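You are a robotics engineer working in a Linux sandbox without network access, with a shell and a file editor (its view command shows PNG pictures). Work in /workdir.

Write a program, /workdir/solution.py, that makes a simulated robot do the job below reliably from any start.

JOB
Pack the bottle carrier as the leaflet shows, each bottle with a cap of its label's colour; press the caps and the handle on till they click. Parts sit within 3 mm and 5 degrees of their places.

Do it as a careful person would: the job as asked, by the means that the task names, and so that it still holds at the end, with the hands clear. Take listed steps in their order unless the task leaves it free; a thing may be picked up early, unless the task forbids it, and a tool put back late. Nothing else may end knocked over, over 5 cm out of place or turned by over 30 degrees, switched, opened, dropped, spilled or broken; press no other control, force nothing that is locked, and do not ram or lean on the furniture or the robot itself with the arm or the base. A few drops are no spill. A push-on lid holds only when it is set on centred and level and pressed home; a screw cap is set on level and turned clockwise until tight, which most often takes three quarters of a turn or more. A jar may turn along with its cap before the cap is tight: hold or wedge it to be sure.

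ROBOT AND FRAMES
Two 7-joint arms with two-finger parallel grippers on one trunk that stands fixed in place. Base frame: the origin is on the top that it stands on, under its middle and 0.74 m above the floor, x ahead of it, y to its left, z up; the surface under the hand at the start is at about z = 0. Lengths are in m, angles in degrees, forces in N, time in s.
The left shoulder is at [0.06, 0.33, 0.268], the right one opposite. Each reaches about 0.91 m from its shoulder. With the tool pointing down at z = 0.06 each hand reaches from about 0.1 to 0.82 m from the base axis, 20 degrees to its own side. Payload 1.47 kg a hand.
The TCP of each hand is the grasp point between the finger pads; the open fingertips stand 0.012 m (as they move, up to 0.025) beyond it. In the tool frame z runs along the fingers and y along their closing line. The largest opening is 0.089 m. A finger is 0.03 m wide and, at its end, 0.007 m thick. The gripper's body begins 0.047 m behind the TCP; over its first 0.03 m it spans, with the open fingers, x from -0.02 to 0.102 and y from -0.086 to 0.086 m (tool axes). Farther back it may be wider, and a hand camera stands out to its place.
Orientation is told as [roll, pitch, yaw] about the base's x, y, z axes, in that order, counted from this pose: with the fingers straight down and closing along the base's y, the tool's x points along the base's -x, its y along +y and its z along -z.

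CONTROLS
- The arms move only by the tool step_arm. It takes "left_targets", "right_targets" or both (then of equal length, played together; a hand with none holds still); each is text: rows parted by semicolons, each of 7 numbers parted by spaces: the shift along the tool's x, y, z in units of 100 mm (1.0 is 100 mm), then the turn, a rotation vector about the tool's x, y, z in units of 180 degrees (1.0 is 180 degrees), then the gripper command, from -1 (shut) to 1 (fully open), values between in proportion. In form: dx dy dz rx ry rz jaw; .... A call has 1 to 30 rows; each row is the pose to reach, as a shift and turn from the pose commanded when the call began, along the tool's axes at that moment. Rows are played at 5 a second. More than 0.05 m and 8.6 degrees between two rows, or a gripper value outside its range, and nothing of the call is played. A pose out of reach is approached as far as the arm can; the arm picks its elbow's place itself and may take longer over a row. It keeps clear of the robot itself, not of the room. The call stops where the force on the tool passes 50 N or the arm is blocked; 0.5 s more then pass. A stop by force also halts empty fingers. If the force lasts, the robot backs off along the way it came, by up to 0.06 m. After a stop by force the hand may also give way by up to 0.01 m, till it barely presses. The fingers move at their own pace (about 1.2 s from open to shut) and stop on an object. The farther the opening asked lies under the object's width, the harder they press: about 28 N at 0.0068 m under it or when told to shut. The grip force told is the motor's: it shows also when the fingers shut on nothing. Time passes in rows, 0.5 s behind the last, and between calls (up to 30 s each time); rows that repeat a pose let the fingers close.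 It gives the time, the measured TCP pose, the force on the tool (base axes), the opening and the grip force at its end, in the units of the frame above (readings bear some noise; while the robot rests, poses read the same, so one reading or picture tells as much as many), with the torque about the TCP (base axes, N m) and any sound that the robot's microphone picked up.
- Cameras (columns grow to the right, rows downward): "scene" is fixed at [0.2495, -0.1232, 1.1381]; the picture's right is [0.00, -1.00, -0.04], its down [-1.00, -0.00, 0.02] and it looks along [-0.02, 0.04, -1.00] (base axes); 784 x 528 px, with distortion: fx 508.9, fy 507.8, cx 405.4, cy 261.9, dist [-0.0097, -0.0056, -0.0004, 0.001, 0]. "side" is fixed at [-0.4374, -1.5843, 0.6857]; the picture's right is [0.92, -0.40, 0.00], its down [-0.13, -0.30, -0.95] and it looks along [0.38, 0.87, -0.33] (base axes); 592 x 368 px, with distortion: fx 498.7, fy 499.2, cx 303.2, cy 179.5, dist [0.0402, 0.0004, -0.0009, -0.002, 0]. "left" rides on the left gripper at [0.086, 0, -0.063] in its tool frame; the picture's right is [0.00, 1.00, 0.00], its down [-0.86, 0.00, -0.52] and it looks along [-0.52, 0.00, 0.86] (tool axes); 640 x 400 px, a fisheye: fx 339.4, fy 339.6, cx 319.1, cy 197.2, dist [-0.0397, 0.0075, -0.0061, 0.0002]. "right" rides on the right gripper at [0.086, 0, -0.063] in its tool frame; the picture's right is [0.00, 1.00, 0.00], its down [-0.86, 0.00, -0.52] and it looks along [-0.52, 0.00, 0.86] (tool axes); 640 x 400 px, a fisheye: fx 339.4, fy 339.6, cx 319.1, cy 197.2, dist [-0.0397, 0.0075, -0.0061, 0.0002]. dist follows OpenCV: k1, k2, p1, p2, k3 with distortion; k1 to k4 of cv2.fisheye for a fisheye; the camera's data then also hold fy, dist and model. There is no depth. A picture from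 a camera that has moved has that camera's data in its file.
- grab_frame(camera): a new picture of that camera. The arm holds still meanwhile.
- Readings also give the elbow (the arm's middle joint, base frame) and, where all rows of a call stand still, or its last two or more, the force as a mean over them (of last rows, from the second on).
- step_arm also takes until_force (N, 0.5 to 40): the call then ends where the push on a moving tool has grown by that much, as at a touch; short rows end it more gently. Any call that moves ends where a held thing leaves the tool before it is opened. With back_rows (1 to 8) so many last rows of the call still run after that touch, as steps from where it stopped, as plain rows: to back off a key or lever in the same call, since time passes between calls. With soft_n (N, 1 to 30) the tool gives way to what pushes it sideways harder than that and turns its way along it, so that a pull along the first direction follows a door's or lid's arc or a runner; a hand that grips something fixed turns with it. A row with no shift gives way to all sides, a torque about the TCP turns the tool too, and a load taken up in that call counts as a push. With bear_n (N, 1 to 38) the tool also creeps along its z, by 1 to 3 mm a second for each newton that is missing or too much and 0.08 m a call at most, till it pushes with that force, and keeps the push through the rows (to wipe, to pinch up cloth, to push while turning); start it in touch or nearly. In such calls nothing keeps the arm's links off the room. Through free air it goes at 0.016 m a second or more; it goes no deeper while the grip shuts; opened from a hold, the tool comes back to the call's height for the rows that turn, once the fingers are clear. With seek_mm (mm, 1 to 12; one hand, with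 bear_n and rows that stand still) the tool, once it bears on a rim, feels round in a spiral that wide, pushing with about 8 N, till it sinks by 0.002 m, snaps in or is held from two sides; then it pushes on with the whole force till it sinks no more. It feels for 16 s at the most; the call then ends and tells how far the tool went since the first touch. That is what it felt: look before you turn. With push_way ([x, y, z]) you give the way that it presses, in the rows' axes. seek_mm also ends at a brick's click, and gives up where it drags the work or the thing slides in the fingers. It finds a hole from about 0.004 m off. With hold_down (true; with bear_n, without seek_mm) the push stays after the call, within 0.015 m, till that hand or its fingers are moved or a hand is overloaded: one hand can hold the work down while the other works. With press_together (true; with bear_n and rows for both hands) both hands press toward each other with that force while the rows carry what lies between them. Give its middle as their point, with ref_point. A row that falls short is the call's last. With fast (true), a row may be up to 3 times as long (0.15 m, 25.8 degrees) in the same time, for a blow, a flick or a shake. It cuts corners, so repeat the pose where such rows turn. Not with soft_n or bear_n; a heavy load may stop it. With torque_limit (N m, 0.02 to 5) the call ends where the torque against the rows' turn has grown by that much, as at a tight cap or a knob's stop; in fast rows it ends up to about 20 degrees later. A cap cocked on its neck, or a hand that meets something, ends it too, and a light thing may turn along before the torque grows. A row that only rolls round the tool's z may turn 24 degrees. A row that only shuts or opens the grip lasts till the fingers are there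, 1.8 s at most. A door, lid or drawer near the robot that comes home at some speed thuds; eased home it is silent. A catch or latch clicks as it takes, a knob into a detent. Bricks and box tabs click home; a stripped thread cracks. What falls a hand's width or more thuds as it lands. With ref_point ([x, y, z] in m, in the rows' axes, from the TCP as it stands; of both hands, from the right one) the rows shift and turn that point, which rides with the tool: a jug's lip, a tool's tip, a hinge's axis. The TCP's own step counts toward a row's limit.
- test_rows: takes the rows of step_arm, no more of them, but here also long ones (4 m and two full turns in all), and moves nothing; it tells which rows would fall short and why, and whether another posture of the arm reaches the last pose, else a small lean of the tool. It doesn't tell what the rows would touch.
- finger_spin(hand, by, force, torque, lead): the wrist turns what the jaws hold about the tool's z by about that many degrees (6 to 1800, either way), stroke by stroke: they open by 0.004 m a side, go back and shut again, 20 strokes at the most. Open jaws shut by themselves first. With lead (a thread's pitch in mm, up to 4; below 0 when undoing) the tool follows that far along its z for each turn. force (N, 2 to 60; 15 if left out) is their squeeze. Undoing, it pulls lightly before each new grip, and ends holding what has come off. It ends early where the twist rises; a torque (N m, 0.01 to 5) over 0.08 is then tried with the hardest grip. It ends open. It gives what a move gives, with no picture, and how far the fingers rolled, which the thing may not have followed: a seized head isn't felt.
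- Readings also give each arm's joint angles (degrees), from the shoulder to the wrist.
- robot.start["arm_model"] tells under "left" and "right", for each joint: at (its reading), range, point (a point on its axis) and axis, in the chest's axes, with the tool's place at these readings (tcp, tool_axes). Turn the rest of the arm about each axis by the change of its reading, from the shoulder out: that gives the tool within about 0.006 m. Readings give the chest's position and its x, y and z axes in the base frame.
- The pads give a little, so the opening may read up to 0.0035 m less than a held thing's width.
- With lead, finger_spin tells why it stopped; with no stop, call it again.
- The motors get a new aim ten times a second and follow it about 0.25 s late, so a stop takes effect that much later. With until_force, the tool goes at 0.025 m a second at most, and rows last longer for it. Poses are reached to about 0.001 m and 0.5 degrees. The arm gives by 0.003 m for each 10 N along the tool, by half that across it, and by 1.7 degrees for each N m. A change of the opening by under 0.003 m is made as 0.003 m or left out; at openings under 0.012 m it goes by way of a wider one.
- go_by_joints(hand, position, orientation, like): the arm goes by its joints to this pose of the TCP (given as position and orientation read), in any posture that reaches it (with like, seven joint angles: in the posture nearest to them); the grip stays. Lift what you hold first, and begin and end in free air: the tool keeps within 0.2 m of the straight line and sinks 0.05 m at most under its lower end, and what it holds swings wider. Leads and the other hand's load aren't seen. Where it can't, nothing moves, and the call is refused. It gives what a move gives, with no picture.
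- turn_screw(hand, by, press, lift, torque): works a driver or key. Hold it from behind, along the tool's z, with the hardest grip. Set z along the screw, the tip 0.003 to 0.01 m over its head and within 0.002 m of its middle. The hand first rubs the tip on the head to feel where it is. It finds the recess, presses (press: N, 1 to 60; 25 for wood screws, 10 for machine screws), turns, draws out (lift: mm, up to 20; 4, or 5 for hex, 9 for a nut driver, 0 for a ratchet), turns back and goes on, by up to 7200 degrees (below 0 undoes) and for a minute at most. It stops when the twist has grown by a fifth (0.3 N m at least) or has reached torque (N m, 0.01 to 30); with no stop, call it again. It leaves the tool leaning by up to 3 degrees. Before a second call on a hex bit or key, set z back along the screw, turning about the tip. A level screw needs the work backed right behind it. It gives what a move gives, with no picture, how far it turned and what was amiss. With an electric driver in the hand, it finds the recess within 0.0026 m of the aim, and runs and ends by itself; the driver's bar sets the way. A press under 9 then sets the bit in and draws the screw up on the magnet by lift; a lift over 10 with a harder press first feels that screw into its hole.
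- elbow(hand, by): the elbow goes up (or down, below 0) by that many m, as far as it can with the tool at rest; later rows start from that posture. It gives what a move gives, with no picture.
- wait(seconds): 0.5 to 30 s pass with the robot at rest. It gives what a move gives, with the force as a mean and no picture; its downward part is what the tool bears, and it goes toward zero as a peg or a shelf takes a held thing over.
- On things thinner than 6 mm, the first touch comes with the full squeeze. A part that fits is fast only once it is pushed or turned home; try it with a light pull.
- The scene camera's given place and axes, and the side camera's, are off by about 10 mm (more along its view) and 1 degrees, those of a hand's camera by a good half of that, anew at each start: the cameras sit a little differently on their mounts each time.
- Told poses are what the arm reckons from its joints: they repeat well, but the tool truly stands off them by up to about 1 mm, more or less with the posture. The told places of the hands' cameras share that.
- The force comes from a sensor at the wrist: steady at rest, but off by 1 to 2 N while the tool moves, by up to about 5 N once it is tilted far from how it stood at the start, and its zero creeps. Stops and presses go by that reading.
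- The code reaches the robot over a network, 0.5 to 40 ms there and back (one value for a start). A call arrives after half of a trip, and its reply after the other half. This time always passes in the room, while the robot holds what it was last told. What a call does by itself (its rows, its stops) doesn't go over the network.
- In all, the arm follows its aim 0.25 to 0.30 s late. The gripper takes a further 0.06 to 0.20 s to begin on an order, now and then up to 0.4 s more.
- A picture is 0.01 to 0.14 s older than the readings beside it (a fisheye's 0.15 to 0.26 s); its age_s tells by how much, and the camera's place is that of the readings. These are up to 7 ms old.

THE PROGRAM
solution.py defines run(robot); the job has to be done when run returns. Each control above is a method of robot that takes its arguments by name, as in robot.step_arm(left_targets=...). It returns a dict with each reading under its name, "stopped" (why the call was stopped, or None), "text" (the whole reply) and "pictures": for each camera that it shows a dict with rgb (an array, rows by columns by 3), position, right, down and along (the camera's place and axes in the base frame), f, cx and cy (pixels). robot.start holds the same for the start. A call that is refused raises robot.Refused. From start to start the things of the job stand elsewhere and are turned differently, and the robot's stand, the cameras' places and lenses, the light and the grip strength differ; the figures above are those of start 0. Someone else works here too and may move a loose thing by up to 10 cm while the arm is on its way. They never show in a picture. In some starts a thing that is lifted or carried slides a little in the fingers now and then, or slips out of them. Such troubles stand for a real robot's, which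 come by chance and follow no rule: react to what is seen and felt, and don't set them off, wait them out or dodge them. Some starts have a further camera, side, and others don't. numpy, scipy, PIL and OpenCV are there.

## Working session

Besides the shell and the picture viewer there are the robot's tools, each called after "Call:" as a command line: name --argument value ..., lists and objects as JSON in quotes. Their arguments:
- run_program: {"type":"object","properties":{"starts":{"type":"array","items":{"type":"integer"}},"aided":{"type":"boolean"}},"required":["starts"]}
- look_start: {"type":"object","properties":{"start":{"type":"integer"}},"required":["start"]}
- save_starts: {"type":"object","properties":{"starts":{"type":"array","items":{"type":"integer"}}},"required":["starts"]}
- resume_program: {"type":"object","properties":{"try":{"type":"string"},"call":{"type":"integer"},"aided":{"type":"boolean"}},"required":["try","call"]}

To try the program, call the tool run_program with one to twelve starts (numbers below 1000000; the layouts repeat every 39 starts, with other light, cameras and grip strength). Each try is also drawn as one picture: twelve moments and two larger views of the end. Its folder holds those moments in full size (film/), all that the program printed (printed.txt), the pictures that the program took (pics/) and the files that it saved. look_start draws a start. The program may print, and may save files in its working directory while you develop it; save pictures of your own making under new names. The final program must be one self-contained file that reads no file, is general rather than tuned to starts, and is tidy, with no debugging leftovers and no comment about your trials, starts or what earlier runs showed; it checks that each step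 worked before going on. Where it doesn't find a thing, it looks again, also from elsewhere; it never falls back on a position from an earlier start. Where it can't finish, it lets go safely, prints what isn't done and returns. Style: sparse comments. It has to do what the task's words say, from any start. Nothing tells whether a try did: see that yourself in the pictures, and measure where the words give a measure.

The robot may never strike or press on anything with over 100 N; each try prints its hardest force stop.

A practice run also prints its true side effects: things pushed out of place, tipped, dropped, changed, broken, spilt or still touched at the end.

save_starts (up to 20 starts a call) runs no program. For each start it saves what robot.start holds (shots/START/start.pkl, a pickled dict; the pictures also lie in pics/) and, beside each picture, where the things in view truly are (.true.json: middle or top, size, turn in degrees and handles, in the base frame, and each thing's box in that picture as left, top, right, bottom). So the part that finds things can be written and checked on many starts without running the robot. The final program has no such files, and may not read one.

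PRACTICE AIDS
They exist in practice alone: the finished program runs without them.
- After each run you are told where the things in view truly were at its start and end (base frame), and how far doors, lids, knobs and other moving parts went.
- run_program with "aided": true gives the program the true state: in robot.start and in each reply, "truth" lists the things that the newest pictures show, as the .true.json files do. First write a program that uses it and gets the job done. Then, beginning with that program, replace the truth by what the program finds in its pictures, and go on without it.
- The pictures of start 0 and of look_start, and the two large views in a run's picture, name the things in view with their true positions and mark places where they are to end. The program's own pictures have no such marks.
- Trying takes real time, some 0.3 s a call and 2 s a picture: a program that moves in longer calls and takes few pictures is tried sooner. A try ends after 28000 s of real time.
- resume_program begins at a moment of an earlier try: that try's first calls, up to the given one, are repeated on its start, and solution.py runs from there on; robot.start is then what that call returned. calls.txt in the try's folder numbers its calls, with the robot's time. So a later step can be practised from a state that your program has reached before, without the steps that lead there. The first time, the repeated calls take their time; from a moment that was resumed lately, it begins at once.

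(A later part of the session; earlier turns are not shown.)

```bash
cd /workdir && cat src/a_geom.py src/f_reach.py src/g_arm.py
```

```text
"""Packs the bottle carrier: dividers, bottles, caps and handle, in the leaflet's order."""
import collections
import copy
import functools
import heapq
import itertools

import cv2
import numpy as np
from scipy.spatial.transform import Rotation

HANDS = ("left", "right")
DOWN = np.diag([-1.0, 1.0, -1.0])
EX, EY, EZ = np.eye(3)


# ---------------------------------------------------------------- poses

def unit(v):
    return v / (np.linalg.norm(v, axis=-1, keepdims=True) + 1e-12)


def circle(n):
    a = np.linspace(0, 2 * np.pi, n, endpoint=False)
    return np.stack([np.cos(a), np.sin(a), 0 * a], 1)


def pose(p=(0, 0, 0), R=None):
    T = np.eye(4)
    T[:3, 3] = p
    if R is not None:
        T[:3, :3] = R
    return T


def shift(x=0.0, y=0.0, z=0.0):
    return pose((x, y, z))


def turn(axis, degrees):
    return pose(R=Rotation.from_rotvec(np.radians(degrees) * np.asarray(axis)).as_matrix())


def planar(x, y, yaw=0.0, z=0.0):
    return shift(x, y, z) @ turn(EZ, yaw)


def inv(T):
    return pose(-T[:3, :3].T @ T[:3, 3], T[:3, :3].T)


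def apply(T, P):
    return np.asarray(P, float) @ T[:3, :3].T + T[:3, 3]


def to_vec(T):
    return np.r_[T[:3, 3], Rotation.from_matrix(T[:3, :3]).as_rotvec()]


def from_vec(v):
    return pose(v[:3], Rotation.from_rotvec(v[3:]).as_matrix())


def twist(F):
    """Maps a small motion of the frame F to the same motion in the frame that F is told in."""
    R = F[:3, :3]
    return np.block([[R, np.cross(F[:3, 3], R.T).T], [np.zeros((3, 3)), R]])


def yaw_of(T):
    return np.degrees(np.arctan2(T[1, 0], T[0, 0]))


def apart(A, B):
    """Distance in m and angle in degrees between two poses."""
    v = to_vec(inv(A) @ B)
    return np.linalg.norm(v[:3]), np.degrees(np.linalg.norm(v[3:]))


def blend(A, B, s):
    return A @ from_vec(s * to_vec(inv(A) @ B))


def read_pose(reply, hand):
    R = Rotation.from_euler("xyz", reply[hand + "_orientation"], degrees=True).as_matrix()
    return pose(reply[hand + "_position"], R @ DOWN)


# ---------------------------------------------------------------- solids

class Box:
    def __init__(self, x, y, z, skin, bevel=0.0):
        lo, hi = np.sort([x, y, z], axis=1).T
        self.mid, self.half = (lo + hi) / 2, (hi - lo) / 2
        self.skin, self.bevel = skin, bevel

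    def depth(self, eye, rays):
        """How far along each ray it is hit."""
        k = 1 / np.where(np.abs(rays) < 1e-9, 1e-9, rays)
        mid, half = (self.mid - eye) * k, np.abs(self.half * k)
        near, far = (mid - half).max(-1), (mid + half).min(-1)
        return np.where((near < far) & (near > 0), near, np.inf)

    def distance(self, P):
        d = np.abs(P - self.mid) - self.half
        return np.linalg.norm(np.maximum(d, 0), axis=-1) + np.minimum(d.max(-1), 0)

    def surface(self, step):
        """Points of the surface, with outward normals as long as the area they stand for."""
        out = []
        for a, s in itertools.product(range(3), (-1, 1)):
            n = np.maximum(np.ceil(2 * self.half / step), 1).astype(int)
            ticks = [(np.arange(k) + 0.5) * 2 / k - 1 for k in n]
            ticks[a] = [s]
            P = np.array(list(itertools.product(*ticks))) * self.half + self.mid
            area = 4 * self.half.prod() / self.half[a] / len(P)
            out.append(np.stack([P, 0 * P + s * area * np.eye(3)[a]]))
        return np.concatenate(out, 1)

    def cloud(self, step):
        """Points of the surface, edges included."""
        ticks = [np.linspace(-1, 1, 2 + int(2 * h / step)) for h in self.half]
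        P = np.stack(np.meshgrid(*ticks), -1).reshape(-1, 3)
        return P[np.abs(P).max(1) > 0.999] * self.half + self.mid

    def outline(self, eye, step):
        """Points of the silhouette, with its tangents and outward normals."""
        out, core, rel = [], self.half - self.bevel, eye - self.mid
        for a, b, c in ((0, 1, 2), (1, 2, 0), (2, 0, 1)):
            for sb, sc in itertools.product((-1, 1), repeat=2):
                if (sb * rel[b] > core[b]) == (sc * rel[c] > core[c]):
                    continue
                n = max(1, int(2 * core[a] / step))
                P = np.zeros((n, 3))
                P[:, a] = (np.arange(n) + 0.5 - n / 2) * 2 * core[a] / n
                P[:, b], P[:, c] = sb * core[b], sc * core[c]
                T = np.tile(np.eye(3)[a], (n, 1))
                N = unit(np.cross(T, P - rel))
                N *= np.sign(sb * N[:, b] + sc * N[:, c])[:, None]
                out.append(np.stack([self.mid + P + self.bevel * N, T, N]))
        return np.concatenate(out, 1) if out else np.zeros((3, 0, 3))


class Rod:
    """An upright cylinder."""

    def __init__(self, r, z, skin, bevel=0.0, x=0.0):
        self.mid = np.array([x, 0, (z[0] + z[1]) / 2])
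        self.half = np.array([r, r, abs(z[1] - z[0]) / 2])
        self.skin, self.bevel = skin, bevel

    def depth(self, eye, rays):
        e = eye - self.mid
        a = (rays[..., :2] ** 2).sum(-1) + 1e-12
        b = rays[..., :2] @ e[:2] / a
        disc = b * b - (e[:2] @ e[:2] - self.half[0] ** 2) / a
        root = np.sqrt(np.maximum(disc, 0))
        k = 1 / np.where(np.abs(rays[..., 2]) < 1e-9, 1e-9, rays[..., 2])
        near = np.maximum(-b - root, -e[2] * k - np.abs(self.half[2] * k))
        far = np.minimum(-b + root, -e[2] * k + np.abs(self.half[2] * k))
        return np.where((disc > 0) & (near < far) & (near > 0), near, np.inf)

    def distance(self, P):
        Q = P - self.mid
        side = np.hypot(Q[..., 0], Q[..., 1]) - self.half[0]
        end = np.abs(Q[..., 2]) - self.half[2]
        return np.hypot(np.maximum(side, 0), np.maximum(end, 0)) + np.minimum(np.maximum(side, end), 0)

    def surface(self, step):
        r, h = self.half[0], self.half[2]
        U, n = circle(max(8, int(2 * np.pi * r / step))), int(np.ceil(2 * h / step))
        out = [(r * U + EZ * h * (2 * i + 1 - n) / n, U * 4 * np.pi * r * h / n / len(U)) for i in range(n)]
        out += [(k * r * U + s * h * EZ, 0 * U + s * EZ * np.pi * r * r / 2 / len(U))
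                for s in (-1, 1) for k in (0.5, 0.87)]
        P, N = np.concatenate(out, 1)
        return np.stack([P + self.mid, N])

    def cloud(self, step):
        rim = self.half[0] * circle(max(8, int(2 * np.pi * self.half[0] / step)))
        heights = np.linspace(-1, 1, 2 + int(2 * self.half[2] / step)) * self.half[2]
        return np.concatenate([rim + z * EZ for z in heights] + [rim / 2 + heights[-1] * EZ]) + self.mid

    def outline(self, eye, step):
        r, h, rel = self.half[0] - self.bevel, self.half[2] - self.bevel, eye - self.mid
        out_way = circle(max(12, int(2 * np.pi * r / step)))
        rows = []
        for s in (-1, 1):
            U = out_way[(out_way @ rel > r) != (s * rel[2] > h)]
            rows.append((r * U + s * h * EZ, np.cross(EZ, U), U + s * EZ))
        away = np.hypot(rel[0], rel[1])
        if away > r:
            n = max(1, int(2 * h / step))
            for s in (-1, 1):
                b = np.arctan2(rel[1], rel[0]) + s * np.arccos(r / away)
                U = np.tile([np.cos(b), np.sin(b), 0], (n, 1))
                rows.append((r * U + np.outer((np.arange(n) + 0.5 - n / 2) * 2 * h / n, EZ), U * 0 + EZ, U))
        P, T, U = (np.concatenate(v) for v in zip(*rows))
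        N = unit(np.cross(T, P - rel))
        N *= np.sign((N * U).sum(1))[:, None]
        return np.stack([self.mid + P + self.bevel * N, T, N])


class Ring(Rod):
    """The border of a round mark on a level face; or of a band round a rod, at its top (1) or foot (-1)."""

    def __init__(self, r, z, skin, border=0):
        super().__init__(r, (z, z + 1e-5), skin)
        self.border = border

    def outline(self, eye, step):
        U = circle(max(16, int(2 * np.pi * self.half[0] / step)))
        U = U[U @ unit((eye - self.mid) * (1, 1, 0)) > 0.5] if self.border else U
        P, T = self.mid + self.half[0] * U, np.cross(EZ, U)
        N = unit(np.cross(T, P - eye))
        return np.stack([P, T, N * np.sign((N * (self.border * EZ if self.border else U)).sum(1))[:, None]])


class Hole(Ring):
    """The border of a round hole in a level face."""

    def __init__(self, r, x, z, skin):
        super().__init__(r, z, skin)
        self.mid[0] = x

    def outline(self, eye, step):
        P, T, N = super().outline(eye, step)
        return np.stack([P, T, -N])


# ---------------------------------------------------------------- room for the arms

FLIP = turn(EX, 180)
SHOULDER = {"left": np.array([0.06, 0.33, 0.268]), "right": np.array([0.06, -0.33, 0.268])}
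OVER = 0.2  # what is carried passes this high
APART = 0.17  # between the middles of the two arms
PITCHES = (0, -10, 10, -20, 20, -30, 30, 40)
Grip = collections.namedtuple("Grip", "along low width opening")  # low: how far down a part the fingertips go
GRIP = {"long": Grip(0.039, 0.038, 0.005, 0.022), "short": Grip(0.025, 0.04, 0.005, 0.022),
        "bottle": Grip(0, 0.1045, 0.019, 0.036), "cap": Grip(0, 0.004, 0.024, 0.038),
        "handle": Grip(0.028, 0.003, 0.024, 0.038)}


def fixtures(hand):
    """The robot's mast and the feet of its arms, as that hand meets them."""
    found = [Thing("mast", parts=[Rod(0.053, (0, 0.08), None), Box((-0.12, 0.072), both(0.031), (0.08, 0.1), None)]),
             Thing("pole", T=shift(z=0.1) @ turn(EY, -22), parts=[Rod(0.02, (0, 0.6), None)])]
    for side, p in SHOULDER.items():
        foot = [Rod(0.065, (0, 0.015), None), Rod(0.05, (0, 0.17), None), Box((-0.1, 0), both(0.03), (0, 0.05), None),
                Rod(0.055 if side == hand else 0.11, (0.17, 0.33), None)]
        found.append(Thing("foot", T=shift(*p[:2]), parts=foot))
    return found


@functools.lru_cache
def hand_shape(gap):
    """The room that a hand takes, with its way back along the tool."""
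    end, half = tip(gap) + 0.0024, gap / 2
    spans = [(both(0.015), (s * half, s * (half + wide)), end - back)
             for s in (-1, 1) for wide, back in ((0.007, 0), (0.0135, 0.012))]
    spans += [(both(0.012), both(half + 0.025), end - 0.036), (both(0.008), both(half + 0.05), end - 0.046),
              (both(0.025), both(0.05), -0.044), (both(0.038), both(0.05), -0.075),
              ((-0.057, 0), both(0.017), -0.078), ((0.069, 0.108), both(0.018), -0.046),
              ((0, 0.1), both(0.018), -0.07), (both(0.045), both(0.05), -0.14)]
    return [Box(x, y, (z, -0.3), None) for x, y, z in spans]


def grip_on(kind, pitch):
    """The tool's pose in the frame of the thing that it takes."""
    grip, a = GRIP[kind], np.radians(pitch)
    up = grip.low + 0.008 * np.cos(a) + (0.008 if kind == "bottle" else 0.015) * abs(np.sin(a))
    return shift(grip.along, 0, up) @ FLIP @ turn(EY, pitch) @ shift(z=0.008 - tip(grip.width))


def copies(kind, T):
    """The poses in which a thing at T looks the same."""
    return [T @ turn(EZ, a) for a in range(0, 360, 15 if kind in ("bottle", "cap") else 180)]


def bearing(hand, T):
    """A tool pose as radius, azimuth and height about the shoulder, the wrist's turn and the tool's pitch."""
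    d = T[:2, 3] - SHOULDER[hand][:2]
    azimuth, yaw = np.degrees([np.arctan2(d[1], d[0]), np.arctan2(T[0, 1], -T[1, 1])])
    pitch = np.degrees(np.arctan2(T[2, 0], -T[2, 2]))
    return np.array([np.hypot(*d), azimuth, T[2, 3], (yaw - azimuth + 180) % 360 - 180, pitch])


def at_bearing(hand, r, azimuth, z, wrist=0.0, pitch=0.0):
    return shift(*SHOULDER[hand][:2]) @ turn(EZ, azimuth) @ planar(r, 0, wrist, z) @ FLIP @ turn(EY, pitch)


def limbs(hand, T):
    """About where the wrist and the raised elbow are, from the shoulder."""
    behind = T[:3, 3] - 0.247 * T[:3, 2] - SHOULDER[hand]
    out = unit(behind * (1, 1, 0))
    wrist = behind - 0.076 * unit(out - T[:3, 2] * (out @ T[:3, 2]))
    d = np.linalg.norm(wrist)
    rise = np.arctan2(wrist[2], wrist @ out) + np.arccos(np.clip((d * d - 0.0346) / (0.5954 * d), -1, 1))
    return wrist, 0.298 * (np.cos(rise) * out + np.sin(rise) * EZ)


def bones(hand, T):
    """Points along an arm: five down to the wrist, then five on the hand."""
    wrist, elbow = limbs(hand, T)
    arm = SHOULDER[hand] + [elbow / 2, elbow, (2 * elbow + wrist) / 3, (elbow + 2 * wrist) / 3, wrist]
    return np.r_[arm, apply(T, [(0, 0, -0.24), (0, 0, -0.15), (0, 0, -0.06), (0, 0, 0.03), (0.1, 0, -0.06)])]


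def spacing(A, B):
    return np.linalg.norm(A[:, None] - B, axis=-1).min()


def strain(hand, T):
    """How awkward a pose is for an arm: from 0, and infinite out of reach."""
    r, azimuth, _, wrist, _ = bearing(hand, T)
    span = np.linalg.norm(limbs(hand, T)[0])
    if not 0.108 < span < 0.643 or abs(wrist) > 165 or abs(azimuth) > 135 or r < 0.095:
        return np.inf
    return (0.5 * (wrist / 120) ** 2 + 4 * ramp(abs(wrist), 125, 165) + 1.5 * ramp(span, 0.18, 0.108)
            + 1.5 * ramp(span, 0.59, 0.643) + ramp(abs(azimuth), 90, 135))


def cheapest(options, extra):
    """Yields (cost, option) from the cheapest on; extra gives a further cost that is slow to work out."""
    heap = [(cost, i, False, option) for i, (cost, option) in enumerate(options) if np.isfinite(cost)]
    heapq.heapify(heap)
    while heap:
        cost, i, whole, option = heapq.heappop(heap)
        if whole:
            yield cost, option
        elif np.isfinite(cost := cost + extra(option)):
            heapq.heappush(heap, (cost, i, True, option))


class Room:
    """What one arm has to keep clear of."""

    def __init__(self, hand, things, wall):
        self.hand, self.wall = hand, wall
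        self.cloud = np.concatenate([apply(t.T, t.cloud) for t in things + fixtures(hand)])

    def free(self, poses, gap, load=None):
        """The least clearance of the hand and its load over these poses."""
        lo, hi = np.min(poses, 0)[:3, 3], np.max(poses, 0)[:3, 3]
        cloud = self.cloud[((self.cloud > lo - (0.22, 0.22, 0.16)) & (self.cloud < hi + (0.22, 0.22, 0.4))).all(1)]
        least = 0.03
        for T in poses:
            corners = apply(T, [(0.108, 0, -0.046), (0.015, 0, 0.025), (-0.015, 0, 0.025)])
            least = min(least, clearance(hand_shape(round(gap, 3)), T, cloud), corners[:, 2].min() + 0.004, self.off_wall(T))
            if load:
                least = min(least, clearance(load.parts, T @ load.T, cloud))
        return least

    def off_wall(self, T):
        points = bones(self.hand, T)
        sideways = unit(np.cross(EZ, points[4] - SHOULDER[self.hand])) @ self.wall[:3, 1]
        thickness = 0.055 + abs(sideways) * np.r_[0.05, 0.085, 0.11, 0.11, 0.07, np.zeros(5)]
        return (-apply(inv(self.wall), points)[:, 1] - thickness).min()

    def visits(self, ways, gap):
        """Yields (cost, way) for the straight ways (pose above, pose at the work) that the hand can go."""
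        def risk(way):
            straight = np.allclose(unit(way[1][:3, 3] - way[0][:3, 3]), way[1][:3, 2], atol=0.02)
            room = self.free([blend(*way, s) for s in ((1,) if straight else (1, 0.85, 0.7, 0.5, 0.25, 0))], gap)
            return np.inf if room < 0.001 else 4 * ramp(room, 0.006, 0.001) + ramp(room, 0.02, 0.006)

        return cheapest([(max(strain(self.hand, T) for T in way), way) for way in ways], risk)


def way_to_take(T, lift):
    """Along the tool, from where a thing would be lifted by that much."""
    return T @ shift(z=lift / T[2, 2]), T


def way_to_put(T, lift):
    return shift(z=lift) @ T, T


# ---------------------------------------------------------------- moving an arm

class Trouble(Exception):
    """A step did not go as planned."""


class Arm:
    def __init__(self, robot, hand):
        self.robot, self.hand, self.reply = robot, hand, robot.start
        self.aim, self.opening = self.pose, self.gap
        self.mount = Guess(np.eye(4), (0.004, 0.004, 0.009, 0.5, 0.5, 0.5))
        self.load = self.sighting = self.way = self.other = None
        self.parked = False
        self.snaps = 0
        self.wrist_sense = np.sign(robot.start["arm_model"][hand]["axis"][6][2])

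    @property
    def pose(self):
        return read_pose(self.reply, self.hand)

    @property
    def gap(self):
        return self.reply[self.hand + "_finger_gap"]

    @property
    def wrench(self):
        return np.r_[self.reply[self.hand + "_wrist_force"], self.reply[self.hand + "_wrist_torque"]]

    @property
    def bearing(self):
        """Where the tool is aimed, with the wrist's turn counted on the side that its joint is on."""
        b = bearing(self.hand, self.aim)
        joint = self.wrist_sense * self.reply[self.hand + "_joint angles"][6]
        b[3] += 360 * np.round((joint - b[3]) / 360)
        return b

    def call(self, control, **arguments):
        try:
            return getattr(self.robot, control)(**arguments)
        except self.robot.Refused as refusal:
            raise Trouble(f"{control} was refused: {refusal}")

    def rows(self, path):
        jaw = np.clip(self.opening / 0.0444 - 1, -1, 1)
        moves = [to_vec(inv(self.aim) @ T) for T in path]
        for last, v in zip(moves, moves[1:]):
            if np.linalg.norm(v[3:] - last[3:]) > np.pi:  # past half a turn, keep turning the same way
                v[3:] -= 2 * np.pi * unit(v[3:])
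        text = "; ".join(" ".join(f"{x:.5f}" for x in (*v[:3] * 10, *v[3:] / np.pi, jaw)) for v in moves)
        return {self.hand + "_targets": text}

    def play(self, path, **options):
        """Runs along the poses; tells whether a touch ended it."""
        self.parked = False
        for first in range(0, len(path), 30):
            part = path[first:first + 30]
            self.reply = self.call("step_arm", **self.rows(part), **options)
            self.snaps += any(sound in str(self.reply.get("heard")) for sound in ("snap", "click"))
            stopped = self.reply["stopped"]
            if stopped and "row's line" in stopped:
                ends = [self.aim] + part
                line = [blend(A, B, s) for A, B in zip(ends, ends[1:]) for s in np.linspace(0, 1, 81)]
                self.aim = min(line, key=lambda T, p=self.pose[:3, 3]: np.linalg.norm(T[:3, 3] - p))
                return True
            if stopped:
                self.aim = self.pose
                raise Trouble(f"the {self.hand} arm stopped: {stopped}")
            self.aim = part[-1]
        return False

    def line(self, T, step=0.04, **options):
        far, turned = apart(self.aim, T)
        n = int(max(1, np.ceil(far / step), np.ceil(turned / 7.5)))
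        return self.play([blend(self.aim, T, (i + 1) / n) for i in range(n)], **options)

    def arrive(self):
        """In free air the hand has to be where it is aimed."""
        wanted = self.aim
        for _ in range(2):
            far, turned = apart(self.pose, wanted)
            if far < 0.003 and turned < 1.5:
                return
            self.aim = self.pose
            self.line(wanted)
        if apart(self.pose, wanted)[0] > 0.003 or apart(self.pose, wanted)[1] > 1.5:
            self.aim = self.pose
            raise Trouble(f"the {self.hand} hand fell short")

    def move(self, T):
        self.line(T)
        self.arrive()

    def feel(self, T, force, step=0.04):
        """Turns to T where it is, then goes there gently; tells whether it touched on the way."""
        turned = pose(self.aim[:3, 3], T[:3, :3])
        if apart(self.aim, turned)[1] > 0.3:
            self.line(turned)
        self.aim = turned
        return self.line(T, step, until_force=force)

    def lower(self, T):
        if self.feel(T, 6):
            raise Trouble(f"the {self.hand} hand met something on its way down")
        self.arrive()

    def grip(self, opening):
        self.opening = opening
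        self.play([self.aim])

    def look(self):
        self.reply = self.call("wait", seconds=0.5)  # a picture is older than its readings
        picture = self.call("grab_frame", camera=self.hand)["pictures"][self.hand]
        self.shot = Shot(picture, self.mount, self.hand, self.pose, self.gap)
        return self.shot

    def preview(self, T):
        """The camera as it would stand with the tool at T."""
        shot = copy.copy(self.shot)
        shot.base, shot.gap, shot.error = T, self.gap, Guess(np.eye(4), (0,) * 6)
        return shot

    def holds(self, kind):
        return abs(self.gap - GRIP[kind].width + 0.001) < 0.003

    def off_other(self, path):
        """How far the arm stays from the other one."""
        return spacing(np.concatenate([bones(self.hand, T) for T in path]), bones(self.other.hand, self.other.aim))

    def can_play(self, path):
        if self.off_other(path[-2:]) < APART:
            return False
        keep = np.unique(np.linspace(len(path) - 1, 0, min(len(path), 30)).round().astype(int))
        return "fall short" not in self.call("test_rows", **self.rows([path[i] for i in keep]))["text"]

    def route(self, T, room):
        """Poses that lead round the shoulder to T, clear of everything; None if there is no such way."""
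        a, b = self.bearing, bearing(self.hand, T)
        plans = [[a, b]] if min(a[0], b[0]) > 0.26 or np.abs(a - b)[[1, 3]].max() < 15 else []
        for far, high in ((0.7, 0), (0.5, 0), (0.6, 0.33), (0.4, 0), (0.45, 0.4), (0.3, 0), (0.3, 0.42), (0.3, 0.54)):
            via = [np.r_[np.clip(p[0], 0.28, far), p[1], max(a[2], b[2], high), p[3:]] for p in (a, b)]
            plans.append([a, *via, b])
        ends = min(room.free([at_bearing(self.hand, *p)], self.gap, self.load) for p in (a, b))
        margin, gap = min(0.015, ends - 0.2 * abs(ends)), min(APART, 0.95 * self.off_other([self.aim]))
        for knots in plans:
            path = []
            for p, q in zip(knots, knots[1:]):
                d = np.abs(q - p)
                length = np.linalg.norm([d[0], np.radians(d[1]) * max(p[0], q[0]), d[2]])
                n = int(np.ceil(max(length / 0.04, np.hypot((q - p)[[1, 3]].sum(), d[4]) / 7.5, d[3] / 12)))
                path += [at_bearing(self.hand, *(p + (q - p) * (i + 1) / n)) for i in range(n)]
            path = path[:-1] + [T]
            spans = [np.linalg.norm(limbs(self.hand, P)[0]) for P in path]
            if max(spans) > max(0.643, spans[0]) or self.off_other(path) < gap:
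                continue
            if room.free(path, self.gap, self.load) >= margin:
                return path
        return None

    def travel(self, path, room):
        """Follows a route. The elbow drifts sideways in a swing, so it is raised again, more often near the wall."""
        swing = 15 if min(room.off_wall(T) for T in path) < 0.12 else 50
        start = self.bearing[1]
        for _, leg in itertools.groupby(path, lambda T: abs(bearing(self.hand, T)[1] - start) // swing):
            self.play(list(leg))
            if np.linalg.norm(self.reply[self.hand + "_elbow"] - bones(self.hand, self.aim)[1]) > 0.04 + 0.001 * swing:
                self.reply = self.call("elbow", hand=self.hand, by=0.3)
        self.arrive()

    def back_out(self):
        """Leaves the work by the way it came."""
        if self.way:
            (top, low), self.way = self.way, None
            rise = top[2, 3] - self.aim[2, 3]
            if rise > 0.002:
                self.move(shift(*(top - low)[:3, 3] * rise / (top - low)[2, 3]) @ self.aim)
```

```bash
cd /workdir && cat src/h_world.py src/i_survey.py src/c_shapes.py
```

```text
# ---------------------------------------------------------------- what is where

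class World:
    def __init__(self):
        self.things = []
        self.packed = []
        self.slots = list(RACK)
        self.wall = shift(y=9)
        self.due = {("carrier", None): 1, ("rack", None): 1,
                    **{(kind, colour): 2 for kind in ("bottle", "cap") for colour in COLOURS}, ("handle", None): 1}

    def all(self, kind, colour=None):
        return [t for t in self.things if (t.kind, t.colour) == (kind, colour)]

    def one(self, kind):
        if not self.all(kind):
            raise Trouble(f"the {kind} is not to be seen")
        return self.all(kind)[0]

    def model(self, kind, colour):
        thing = Thing(kind, colour, parts=rack_shape(self.slots) if kind == "rack" else None)
        thing.packed = self.packed if kind == "carrier" else []
        return thing

    def dividers(self):
        return [Thing(kind, T=rack.T @ shift(0, y, FLOOR)) for rack in self.all("rack") for kind, y in self.slots]

    def around(self, shot, load=None, but=None):
        """Everything that may hide a thing in this picture."""
        hand = [fingers_in(shot)] + ([load] if load else []) if shot.hand else []
        return hand + [part for t in self.things if t is not but for part in [t] + t.contents]

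    def room(self, hand, but=None):
        things = [part for t in self.things if t.kind != "rack" for part in [t] + t.contents] + self.dividers()
        things += [Thing("rack", T=rack.T, parts=rack_shape()) for rack in self.all("rack")]
        things = [t for t in things if not but or t.kind != but.kind or apart(t.T, but.T)[0] > 0.015]
        return Room(hand, things, self.wall)

    def follow(self, shot, thing, load=None):
        """Brings a known thing's place up to date; tells whether it is there."""
        others, trial = self.around(shot, load, thing), thing.at(thing.T)
        if not settle(shot, trial, others) or (thing.colour and trial.merit < 0.35):
            near = thing.cloud[:, :2].max() + 0.045
            found = find(shot, thing, others, lambda P: np.linalg.norm(P[:, :2] - thing.T[:2, 3], axis=1) < near)
            if not found:
                return False
            trial = found[0]
        self.put(thing, trial.T)
        return True

    @staticmethod
    def put(thing, T):
        if thing.kind == "carrier":
            T = min(copies("carrier", T), key=lambda C: apart(C, thing.T)[1])
        thing.place.T = T

    def see(self, shot, load=None):
        """Follows the things in plain view, forgets those that are gone, and looks for those that are missing."""
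        eye, confirmed = shot.camera[:3, 3], []
        for thing in list(self.things):
            seen, bare, _ = sight_of(shot, thing, self.around(shot, load, thing))
            if thing.kind == "leaflet" or not shot.hand or seen < 0.35 or np.linalg.norm(thing.T[:3, 3] - eye) > 0.6:
                continue
            if self.follow(shot, thing, load):
                confirmed.append(thing)
            elif bare > 0.65 and seen > 0.6:
                self.forget(thing)
        table = table_in(shot)
        self.see_leaflet(shot, table, load)
        for (kind, colour), due in self.due.items():
            missing = due - len(self.all(kind, colour))
            if missing > 0:
                reach = 0.62 if shot.hand else 9
                for thing in find(shot, self.model(kind, colour), self.around(shot, load),
                                  lambda P: table(P) & (np.linalg.norm(P - eye, axis=1) < reach), missing):
                    confirmed.append(self.add(thing))
        return confirmed

    def see_leaflet(self, shot, table, load):
        """Keeps the best sighting of the leaflet, which also tells where the wall behind it is."""
        known = next(iter(self.all("leaflet")), None)
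        if known and known.merit > 0.38:
            return
        for leaflet in find(shot, Thing("leaflet"), self.around(shot, load, known), table):
            wall = leaflet.T @ inv(LEAN) @ shift(y=0.22)
            ahead = -apply(inv(wall), list(SHOULDER.values()))[:, 1].max()
            leaflet.merit = leaflet.merit if shot.hand else min(leaflet.merit, 0.37)
            if ahead > 0.05 and (not known or leaflet.merit > known.merit):
                self.things = [t for t in self.things if t is not known] + [leaflet]
                self.wall = wall @ shift(y=max(0, 0.16 - ahead))

    def add(self, thing):
        if thing.kind == "carrier" and self.packed:
            T, thing = thing.T, self.last_carrier
            self.put(thing, T)
        self.things.append(thing)
        return thing

    def forget(self, thing):
        if thing in self.things:
            self.things.remove(thing)
        if thing.kind == "carrier":
            self.last_carrier = thing


# ---------------------------------------------------------------- looking round

def seat_camera(shot):
    """Finds how a hand's camera sits from the outline of the fingers."""
    tried = []
    for offset in [side + z * EZ for z in (0, 0.014, -0.012) for side in [0 * EZ, *0.007 * circle(6)]]:
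        shot.mount.T = shift(*offset)
        tried.append((fit([(shot, fingers_in(shot), [])], [shot.mount], (20, 10, 5, 2.5))[0][0], shot.mount.T))
        if tried[-1][0] > 0.75:
            break
    shot.mount.T = max(tried, key=lambda t: t[0])[1]


def viewpoints(point, height):
    """Tool poses from whose camera, at that height, the point is in plain view; each with its pitch."""
    for yaw, pitch in itertools.product(range(0, 360, 20), (0, 20, 35)):
        R = (turn(EZ, yaw) @ FLIP @ turn(EY, pitch))[:3, :3]
        ray = R @ (-0.34, 0, 0.94)
        yield pose(point + ray * (height - point[2]) / ray[2] - R @ LENS[:3, 3], R), pitch


def colour_order(shot, leaflet, others):
    """The colours of the leaflet's view from above, left to right; None unless they are plain to see."""
    sheet = leaflet.at(leaflet.T)
    if not settle(shot, sheet, others):
        return None
    spots = np.array([[(x, y, 0) + 0.005 * d for y in (0.026, 0.07) for d in circle(4)] for x in (0.077, 0.107, 0.137)])
    uv = shot.project(apply(sheet.T, spots))
    votes = np.array([(sample(shot.looks[colour], uv) * shot.inside(uv)).mean(1) for colour in COLOURS])
    order = tuple(COLOURS[i] for i in votes.argmax(0))
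    return order if len(set(order)) == 3 and votes.max(0).min() > 0.7 else None


class Survey:
    """The two arms and what they know of the table."""

    def __init__(self, robot):
        self.robot, self.world = robot, World()
        self.arms = {hand: Arm(robot, hand) for hand in HANDS}
        self.arms["left"].other, self.arms["right"].other = self.arms["right"], self.arms["left"]
        self.order = None
        self.checked = []

    def look(self, arm):
        shot = arm.look()
        self.checked += self.world.see(shot, arm.load)
        for leaflet in self.world.all("leaflet"):
            self.order = self.order or colour_order(shot, leaflet, [fingers_in(shot)])
        return shot

    def look_from_above(self):
        picture = self.arms["left"].call("grab_frame", camera="scene")["pictures"]["scene"]
        self.world.see(Shot(picture, Guess(np.eye(4), (0,) * 6)))

    def park(self, arm, work=()):
        """Takes an arm aside, well away from these poses of the other one."""
        busy = np.concatenate([bones(arm.other.hand, T) for T in (arm.other.aim, *work)])
        if arm.parked and spacing(bones(arm.hand, arm.aim), busy) > 0.3:
            return
        arm.back_out()
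        room, side, spots = self.world.room(arm.hand), np.sign(SHOULDER[arm.hand][1]), []
        for (r, z), azimuth in itertools.product(((0.4, 0.36), (0.27, 0.55)), range(-130, 120, 20)):
            T = at_bearing(arm.hand, r, side * azimuth, z, 0, arm.bearing[4] if arm.load else 0)
            crowded = ramp(spacing(bones(arm.hand, T), busy), 0.4, 0.1) + ramp(room.off_wall(T), 0.08, -0.02)
            spots.append((abs(azimuth - 70) / 200 + z + 6 * crowded, T))
        for _, T in cheapest(spots, lambda T: 0 if room.free([T], arm.gap, arm.load) > 0.02 else np.inf):
            if apart(T, arm.aim)[0] < 0.01:
                break
            if (path := arm.route(T, room)) and arm.can_play(path):
                arm.travel(path, room)
                break
        else:
            return
        arm.parked = True

    def plan(self, arm, room, T, beyond=()):
        """A route to T from which the arm can go on to the poses beyond, with the other one out of the way; or None."""
        self.park(arm.other, [T, *beyond])
        path = arm.route(T, room)
        return path if path and arm.can_play(path + [*beyond]) else None

    def view(self, point, height, hands=HANDS, wrist=None):
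        """Takes a hand's camera to where it sees the point; gives the picture, or None."""
        rooms = {hand: self.world.room(hand) for hand in hands}
        options = [(strain(hand, T) + pitch / 25 + 0.5 * self.arms[hand].parked
                    + (0 if wrist is None else abs(bearing(hand, T)[3] - wrist) / 15), (self.arms[hand], T))
                   for hand in hands for T, pitch in viewpoints(point, height)]
        clear = cheapest(options, lambda o: 0 if rooms[o[0].hand].free([o[1]], o[0].gap, o[0].load) > 0.02 else np.inf)
        for _, (arm, T) in itertools.islice(clear, 4):
            if path := self.plan(arm, rooms[arm.hand], T):
                arm.travel(path, rooms[arm.hand])
                return self.look(arm)
        return None

    def calibrate(self, arm):
        """Refines how the camera sits, from pictures of the carrier and the fingers taken from several sides."""
        shots = []
        for wrist, height, opening in 2 * ((-100, 0.36, 0.0888), (-30, 0.29, 0.0888), (40, 0.36, 0.03), (110, 0.29, 0.06)):
            carrier, arm.opening = self.need("carrier")[0], opening
            before, self.checked = carrier.T, [t for t in self.checked if t is not carrier]
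            shot = self.view(apply(carrier.T, (0, 0, 0.05)), height, [arm.hand], wrist)
            if apart(carrier.T, before)[0] > 0.015:
                shots = []
            if shot and carrier in self.checked:
                shots.append(shot)
            if len(shots) == 4:
                break
        if len(shots) > 1:
            views = [(shot, carrier, self.world.around(shot, but=carrier)) for shot in shots]
            views += [(shot, fingers_in(shot), []) for shot in shots]
            free = [arm.mount, resting(carrier, up=0.0007)]
            fit(views, free, (12, 7, 4))
            fit(views, free + [shot.error for shot in shots], (3, 2.5))
            carrier.place.T = planar(*carrier.T[:2, 3], yaw_of(carrier.T))

    def need(self, kind, colour=None):
        """The things of a kind; searches the table while none is known."""
        world = self.world
        if not world.all(kind, colour):
            for arm in self.arms.values():
                self.park(arm)
            self.look_from_above()
        for r, azimuth, hand in itertools.product((0.3, 0.62), (-45, 10, 65, -100), HANDS):
            if not world.all(kind, colour):
                point = at_bearing(hand, r, azimuth * np.sign(SHOULDER[hand][1]), 0)[:3, 3]
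                self.view(point, 0.42, [hand])
        if not world.all(kind, colour):
            raise Trouble(f"no {Thing(kind, colour)} was found")
        return world.all(kind, colour)

    def prepare(self):
        for arm in self.arms.values():
            seat_camera(arm.look())
            self.look(arm)
        self.look_from_above()
        for arm in self.arms.values():
            self.park(arm)
        self.look_from_above()
        self.need("leaflet")
        for arm in self.arms.values():
            self.calibrate(arm)
            for thing in list(self.world.things):
                nearest = min(HANDS, key=lambda hand: bearing(hand, thing.T)[0])
                if nearest == arm.hand and thing not in self.checked and thing.kind != "leaflet":
                    self.view(thing.T[:3, 3], 0.42)
        leaflet = self.world.one("leaflet")
        if not self.order:
            self.view(apply(leaflet.T, (0.1, 0.05, 0)), 0.4)
        carrier = self.need("carrier")[0]
        carrier.place.T = max(copies("carrier", carrier.T), key=lambda T: T[:3, 0] @ leaflet.T[:3, 0])


# ---------------------------------------------------------------- the parts, each standing on z = 0

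RIM, FLOOR, POST, PEG, PEG_X = 0.072, 0.008, 0.166, 0.178, 0.086
CELL_X, CELL_Y = 0.049, 0.0245
HALF = {"long": 0.0735, "short": 0.049}
HEIGHT = {"long": 0.06, "short": 0.06, "bottle": 0.125, "cap": 0.027, "handle": 0.016}
RACK = (("short", -0.04), ("short", 0.0), ("long", 0.04))
COLOURS = ("green", "red", "blue")


def both(v):
    return -v, v


def carrier_shape():
    parts = [Box(both(0.079), both(0.0545), (0, RIM), "wood", 0.0005)]
    for s in (-1, 1):
        parts += [Box((s * 0.079, s * 0.093), both(0.013), (0, POST), "wood", 0.0015),
                  Rod(0.004, (POST, PEG), "wood", 0.0008, s * PEG_X)]
    return parts


def divider_shape(kind, y=0.0, z=0.0):
    half, across = HALF[kind], (y - 0.0025, y + 0.0025)
    low, high = (z, z + 0.03), (z + 0.03, z + 0.06)
    if kind == "long":
        spans = [(both(half), low), ((-half, -0.0275), high), (both(0.0215), high), ((0.0275, half), high)]
    else:
        spans = [(both(half), high), ((-half, -0.003), low), ((0.003, half), low)]
    return [Box(x, across, up, "wood", 0.0004) for x, up in spans]


def rack_shape(slots=()):
    parts = [Box(both(0.018), both(0.057), (0, FLOOR), "wood")]
    parts += [Box(both(0.018), (y - 0.011, y + 0.011), (FLOOR, 0.022), "wood") for _, y in RACK]
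    return parts + [part for kind, y in slots for part in divider_shape(kind, y, FLOOR)]


def bottle_shape(colour):
    return [Rod(0.021, (0, 0.048), None, 0.001), Rod(0.021, (0.048, 0.074), colour, 0.001),
            Rod(0.019, (0.074, 0.081), colour, 0.002), Rod(0.015, (0.081, 0.092), None, 0.003),
            Ring(0.021, 0.021, colour, 1), Ring(0.021, 0.0485, colour, -1), Ring(0.017, 0.083, colour, 1),
            Rod(0.0095, (0.092, 0.125), None, 0.001), Ring(0.007, 0.125, "wood")]


def leaflet_shape():
    """The sheet in its own plane: x to the reader's right, y up the page."""
    parts = [Box(both(0.21), (0, 0.3), (-0.003, 0), "paper")]
    for x, y, wide, high in [(0.107, 0.048, 0.047, 0.034), (-0.102, 0.045, 0.02, 0.025)] + [
            (x, y, 0.016, 0.011) for x in (-0.152, -0.051, 0.05, 0.15) for y in (0.127, 0.215)]:
        parts.append(Box((x - wide, x + wide), (y - high, y + high), (-0.001, 0.0002), "ink"))
    return parts


def tip(gap):
    """How far the fingertips stand beyond the grasp point."""
    return np.sqrt(0.055 ** 2 - (gap / 2 - 0.009) ** 2) - 0.0324


def finger_shape(gap):
    parts, end = [], tip(gap)
    for s in (-1, 1):
        for x, y, z, skin in ((0.0146, (0, 0.002), (-0.04, 0.0003), "black"),
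                              (0.015, (0.002, 0.007), (-0.043, 0), "black"),
                              (0.0083, (0.006, 0.0132), (-0.043, -0.0102), "black"),
                              (0.02, (0, 0.018), (-0.07, -0.029), None),
                              (0.012, (0, 0.05), (-0.07, -0.038), None)):
            parts.append(Box(both(x), s * (gap / 2 + np.array(y)), end + np.array(z), skin))
    return parts


@functools.lru_cache
def shape(kind, colour=None):
    if kind in HALF:
        return divider_shape(kind)
    return {"carrier": carrier_shape, "rack": lambda: rack_shape(RACK), "leaflet": leaflet_shape,
            "bottle": lambda: bottle_shape(colour),
            "cap": lambda: [Rod(0.012, (0, 0.027), colour, 0.0008)],
            "handle": lambda: [Box(both(0.1), both(0.012), (0, 0.016), "wood", 0.0003),
                               *(Hole(0.0042, x, 0.016, "wood") for x in both(PEG_X))]}[kind]()


class Thing:
    """A part and its place: in the base frame, or in the tool frame of the hand that holds it."""

    def __init__(self, kind, colour=None, T=np.eye(4), parts=None, hand=None):
        self.kind, self.colour, self.hand = kind, colour, hand
        self.parts = parts or shape(kind, colour)
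        self.place = Guess(T, (0,) * 6)
        self.packed = []

    def samples(self):
        """Points and normals of the outer surface, by skin."""
        found = {}
        for part in self.parts:
            P, N = part.surface(max(0.009, np.sort(part.half)[1] / 3.5))
            bare = np.all([p.distance(P + 1e-4 * unit(N)) > 0 for p in self.parts], 0)
            if part.skin and not getattr(part, "border", 0) and not isinstance(part, Hole):
                found.setdefault(part.skin, []).append(np.stack([P, N])[:, bare])
        return {skin: np.concatenate(v, 1).astype(np.float32) for skin, v in found.items()}

    def cloud(self):
        P = np.concatenate([p.cloud(0.015 if p.half.max() > 0.12 else 0.006) for p in self.parts])
        return P[(np.abs(P[:, :2]) > (0.07, 0.046)).any(1)] if self.kind == "carrier" else P

    def at(self, T):
        """The same thing in another place."""
        other = copy.copy(self)
        other.place = Guess(T, (0,) * 6)
        return other

    def __str__(self):
        return f"{self.colour} {self.kind}" if self.colour else self.kind + " divider" * (self.kind in HALF)

    @property
    def T(self):
        return self.place.T

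    @property
    def contents(self):
        return [t.at(self.T @ t.T) for t in self.packed]

    def seen_from(self, shot):
        """Its pose in the frame of the picture's camera."""
        return inv(shot.lens @ shot.mount.T if self.hand else shot.camera) @ self.T

    def depth(self, shot, rays):
        back = inv(self.seen_from(shot))
        rays = rays @ back[:3, :3].T
        return np.min([p.depth(back[:3, 3], rays) for p in self.parts], 0)
```

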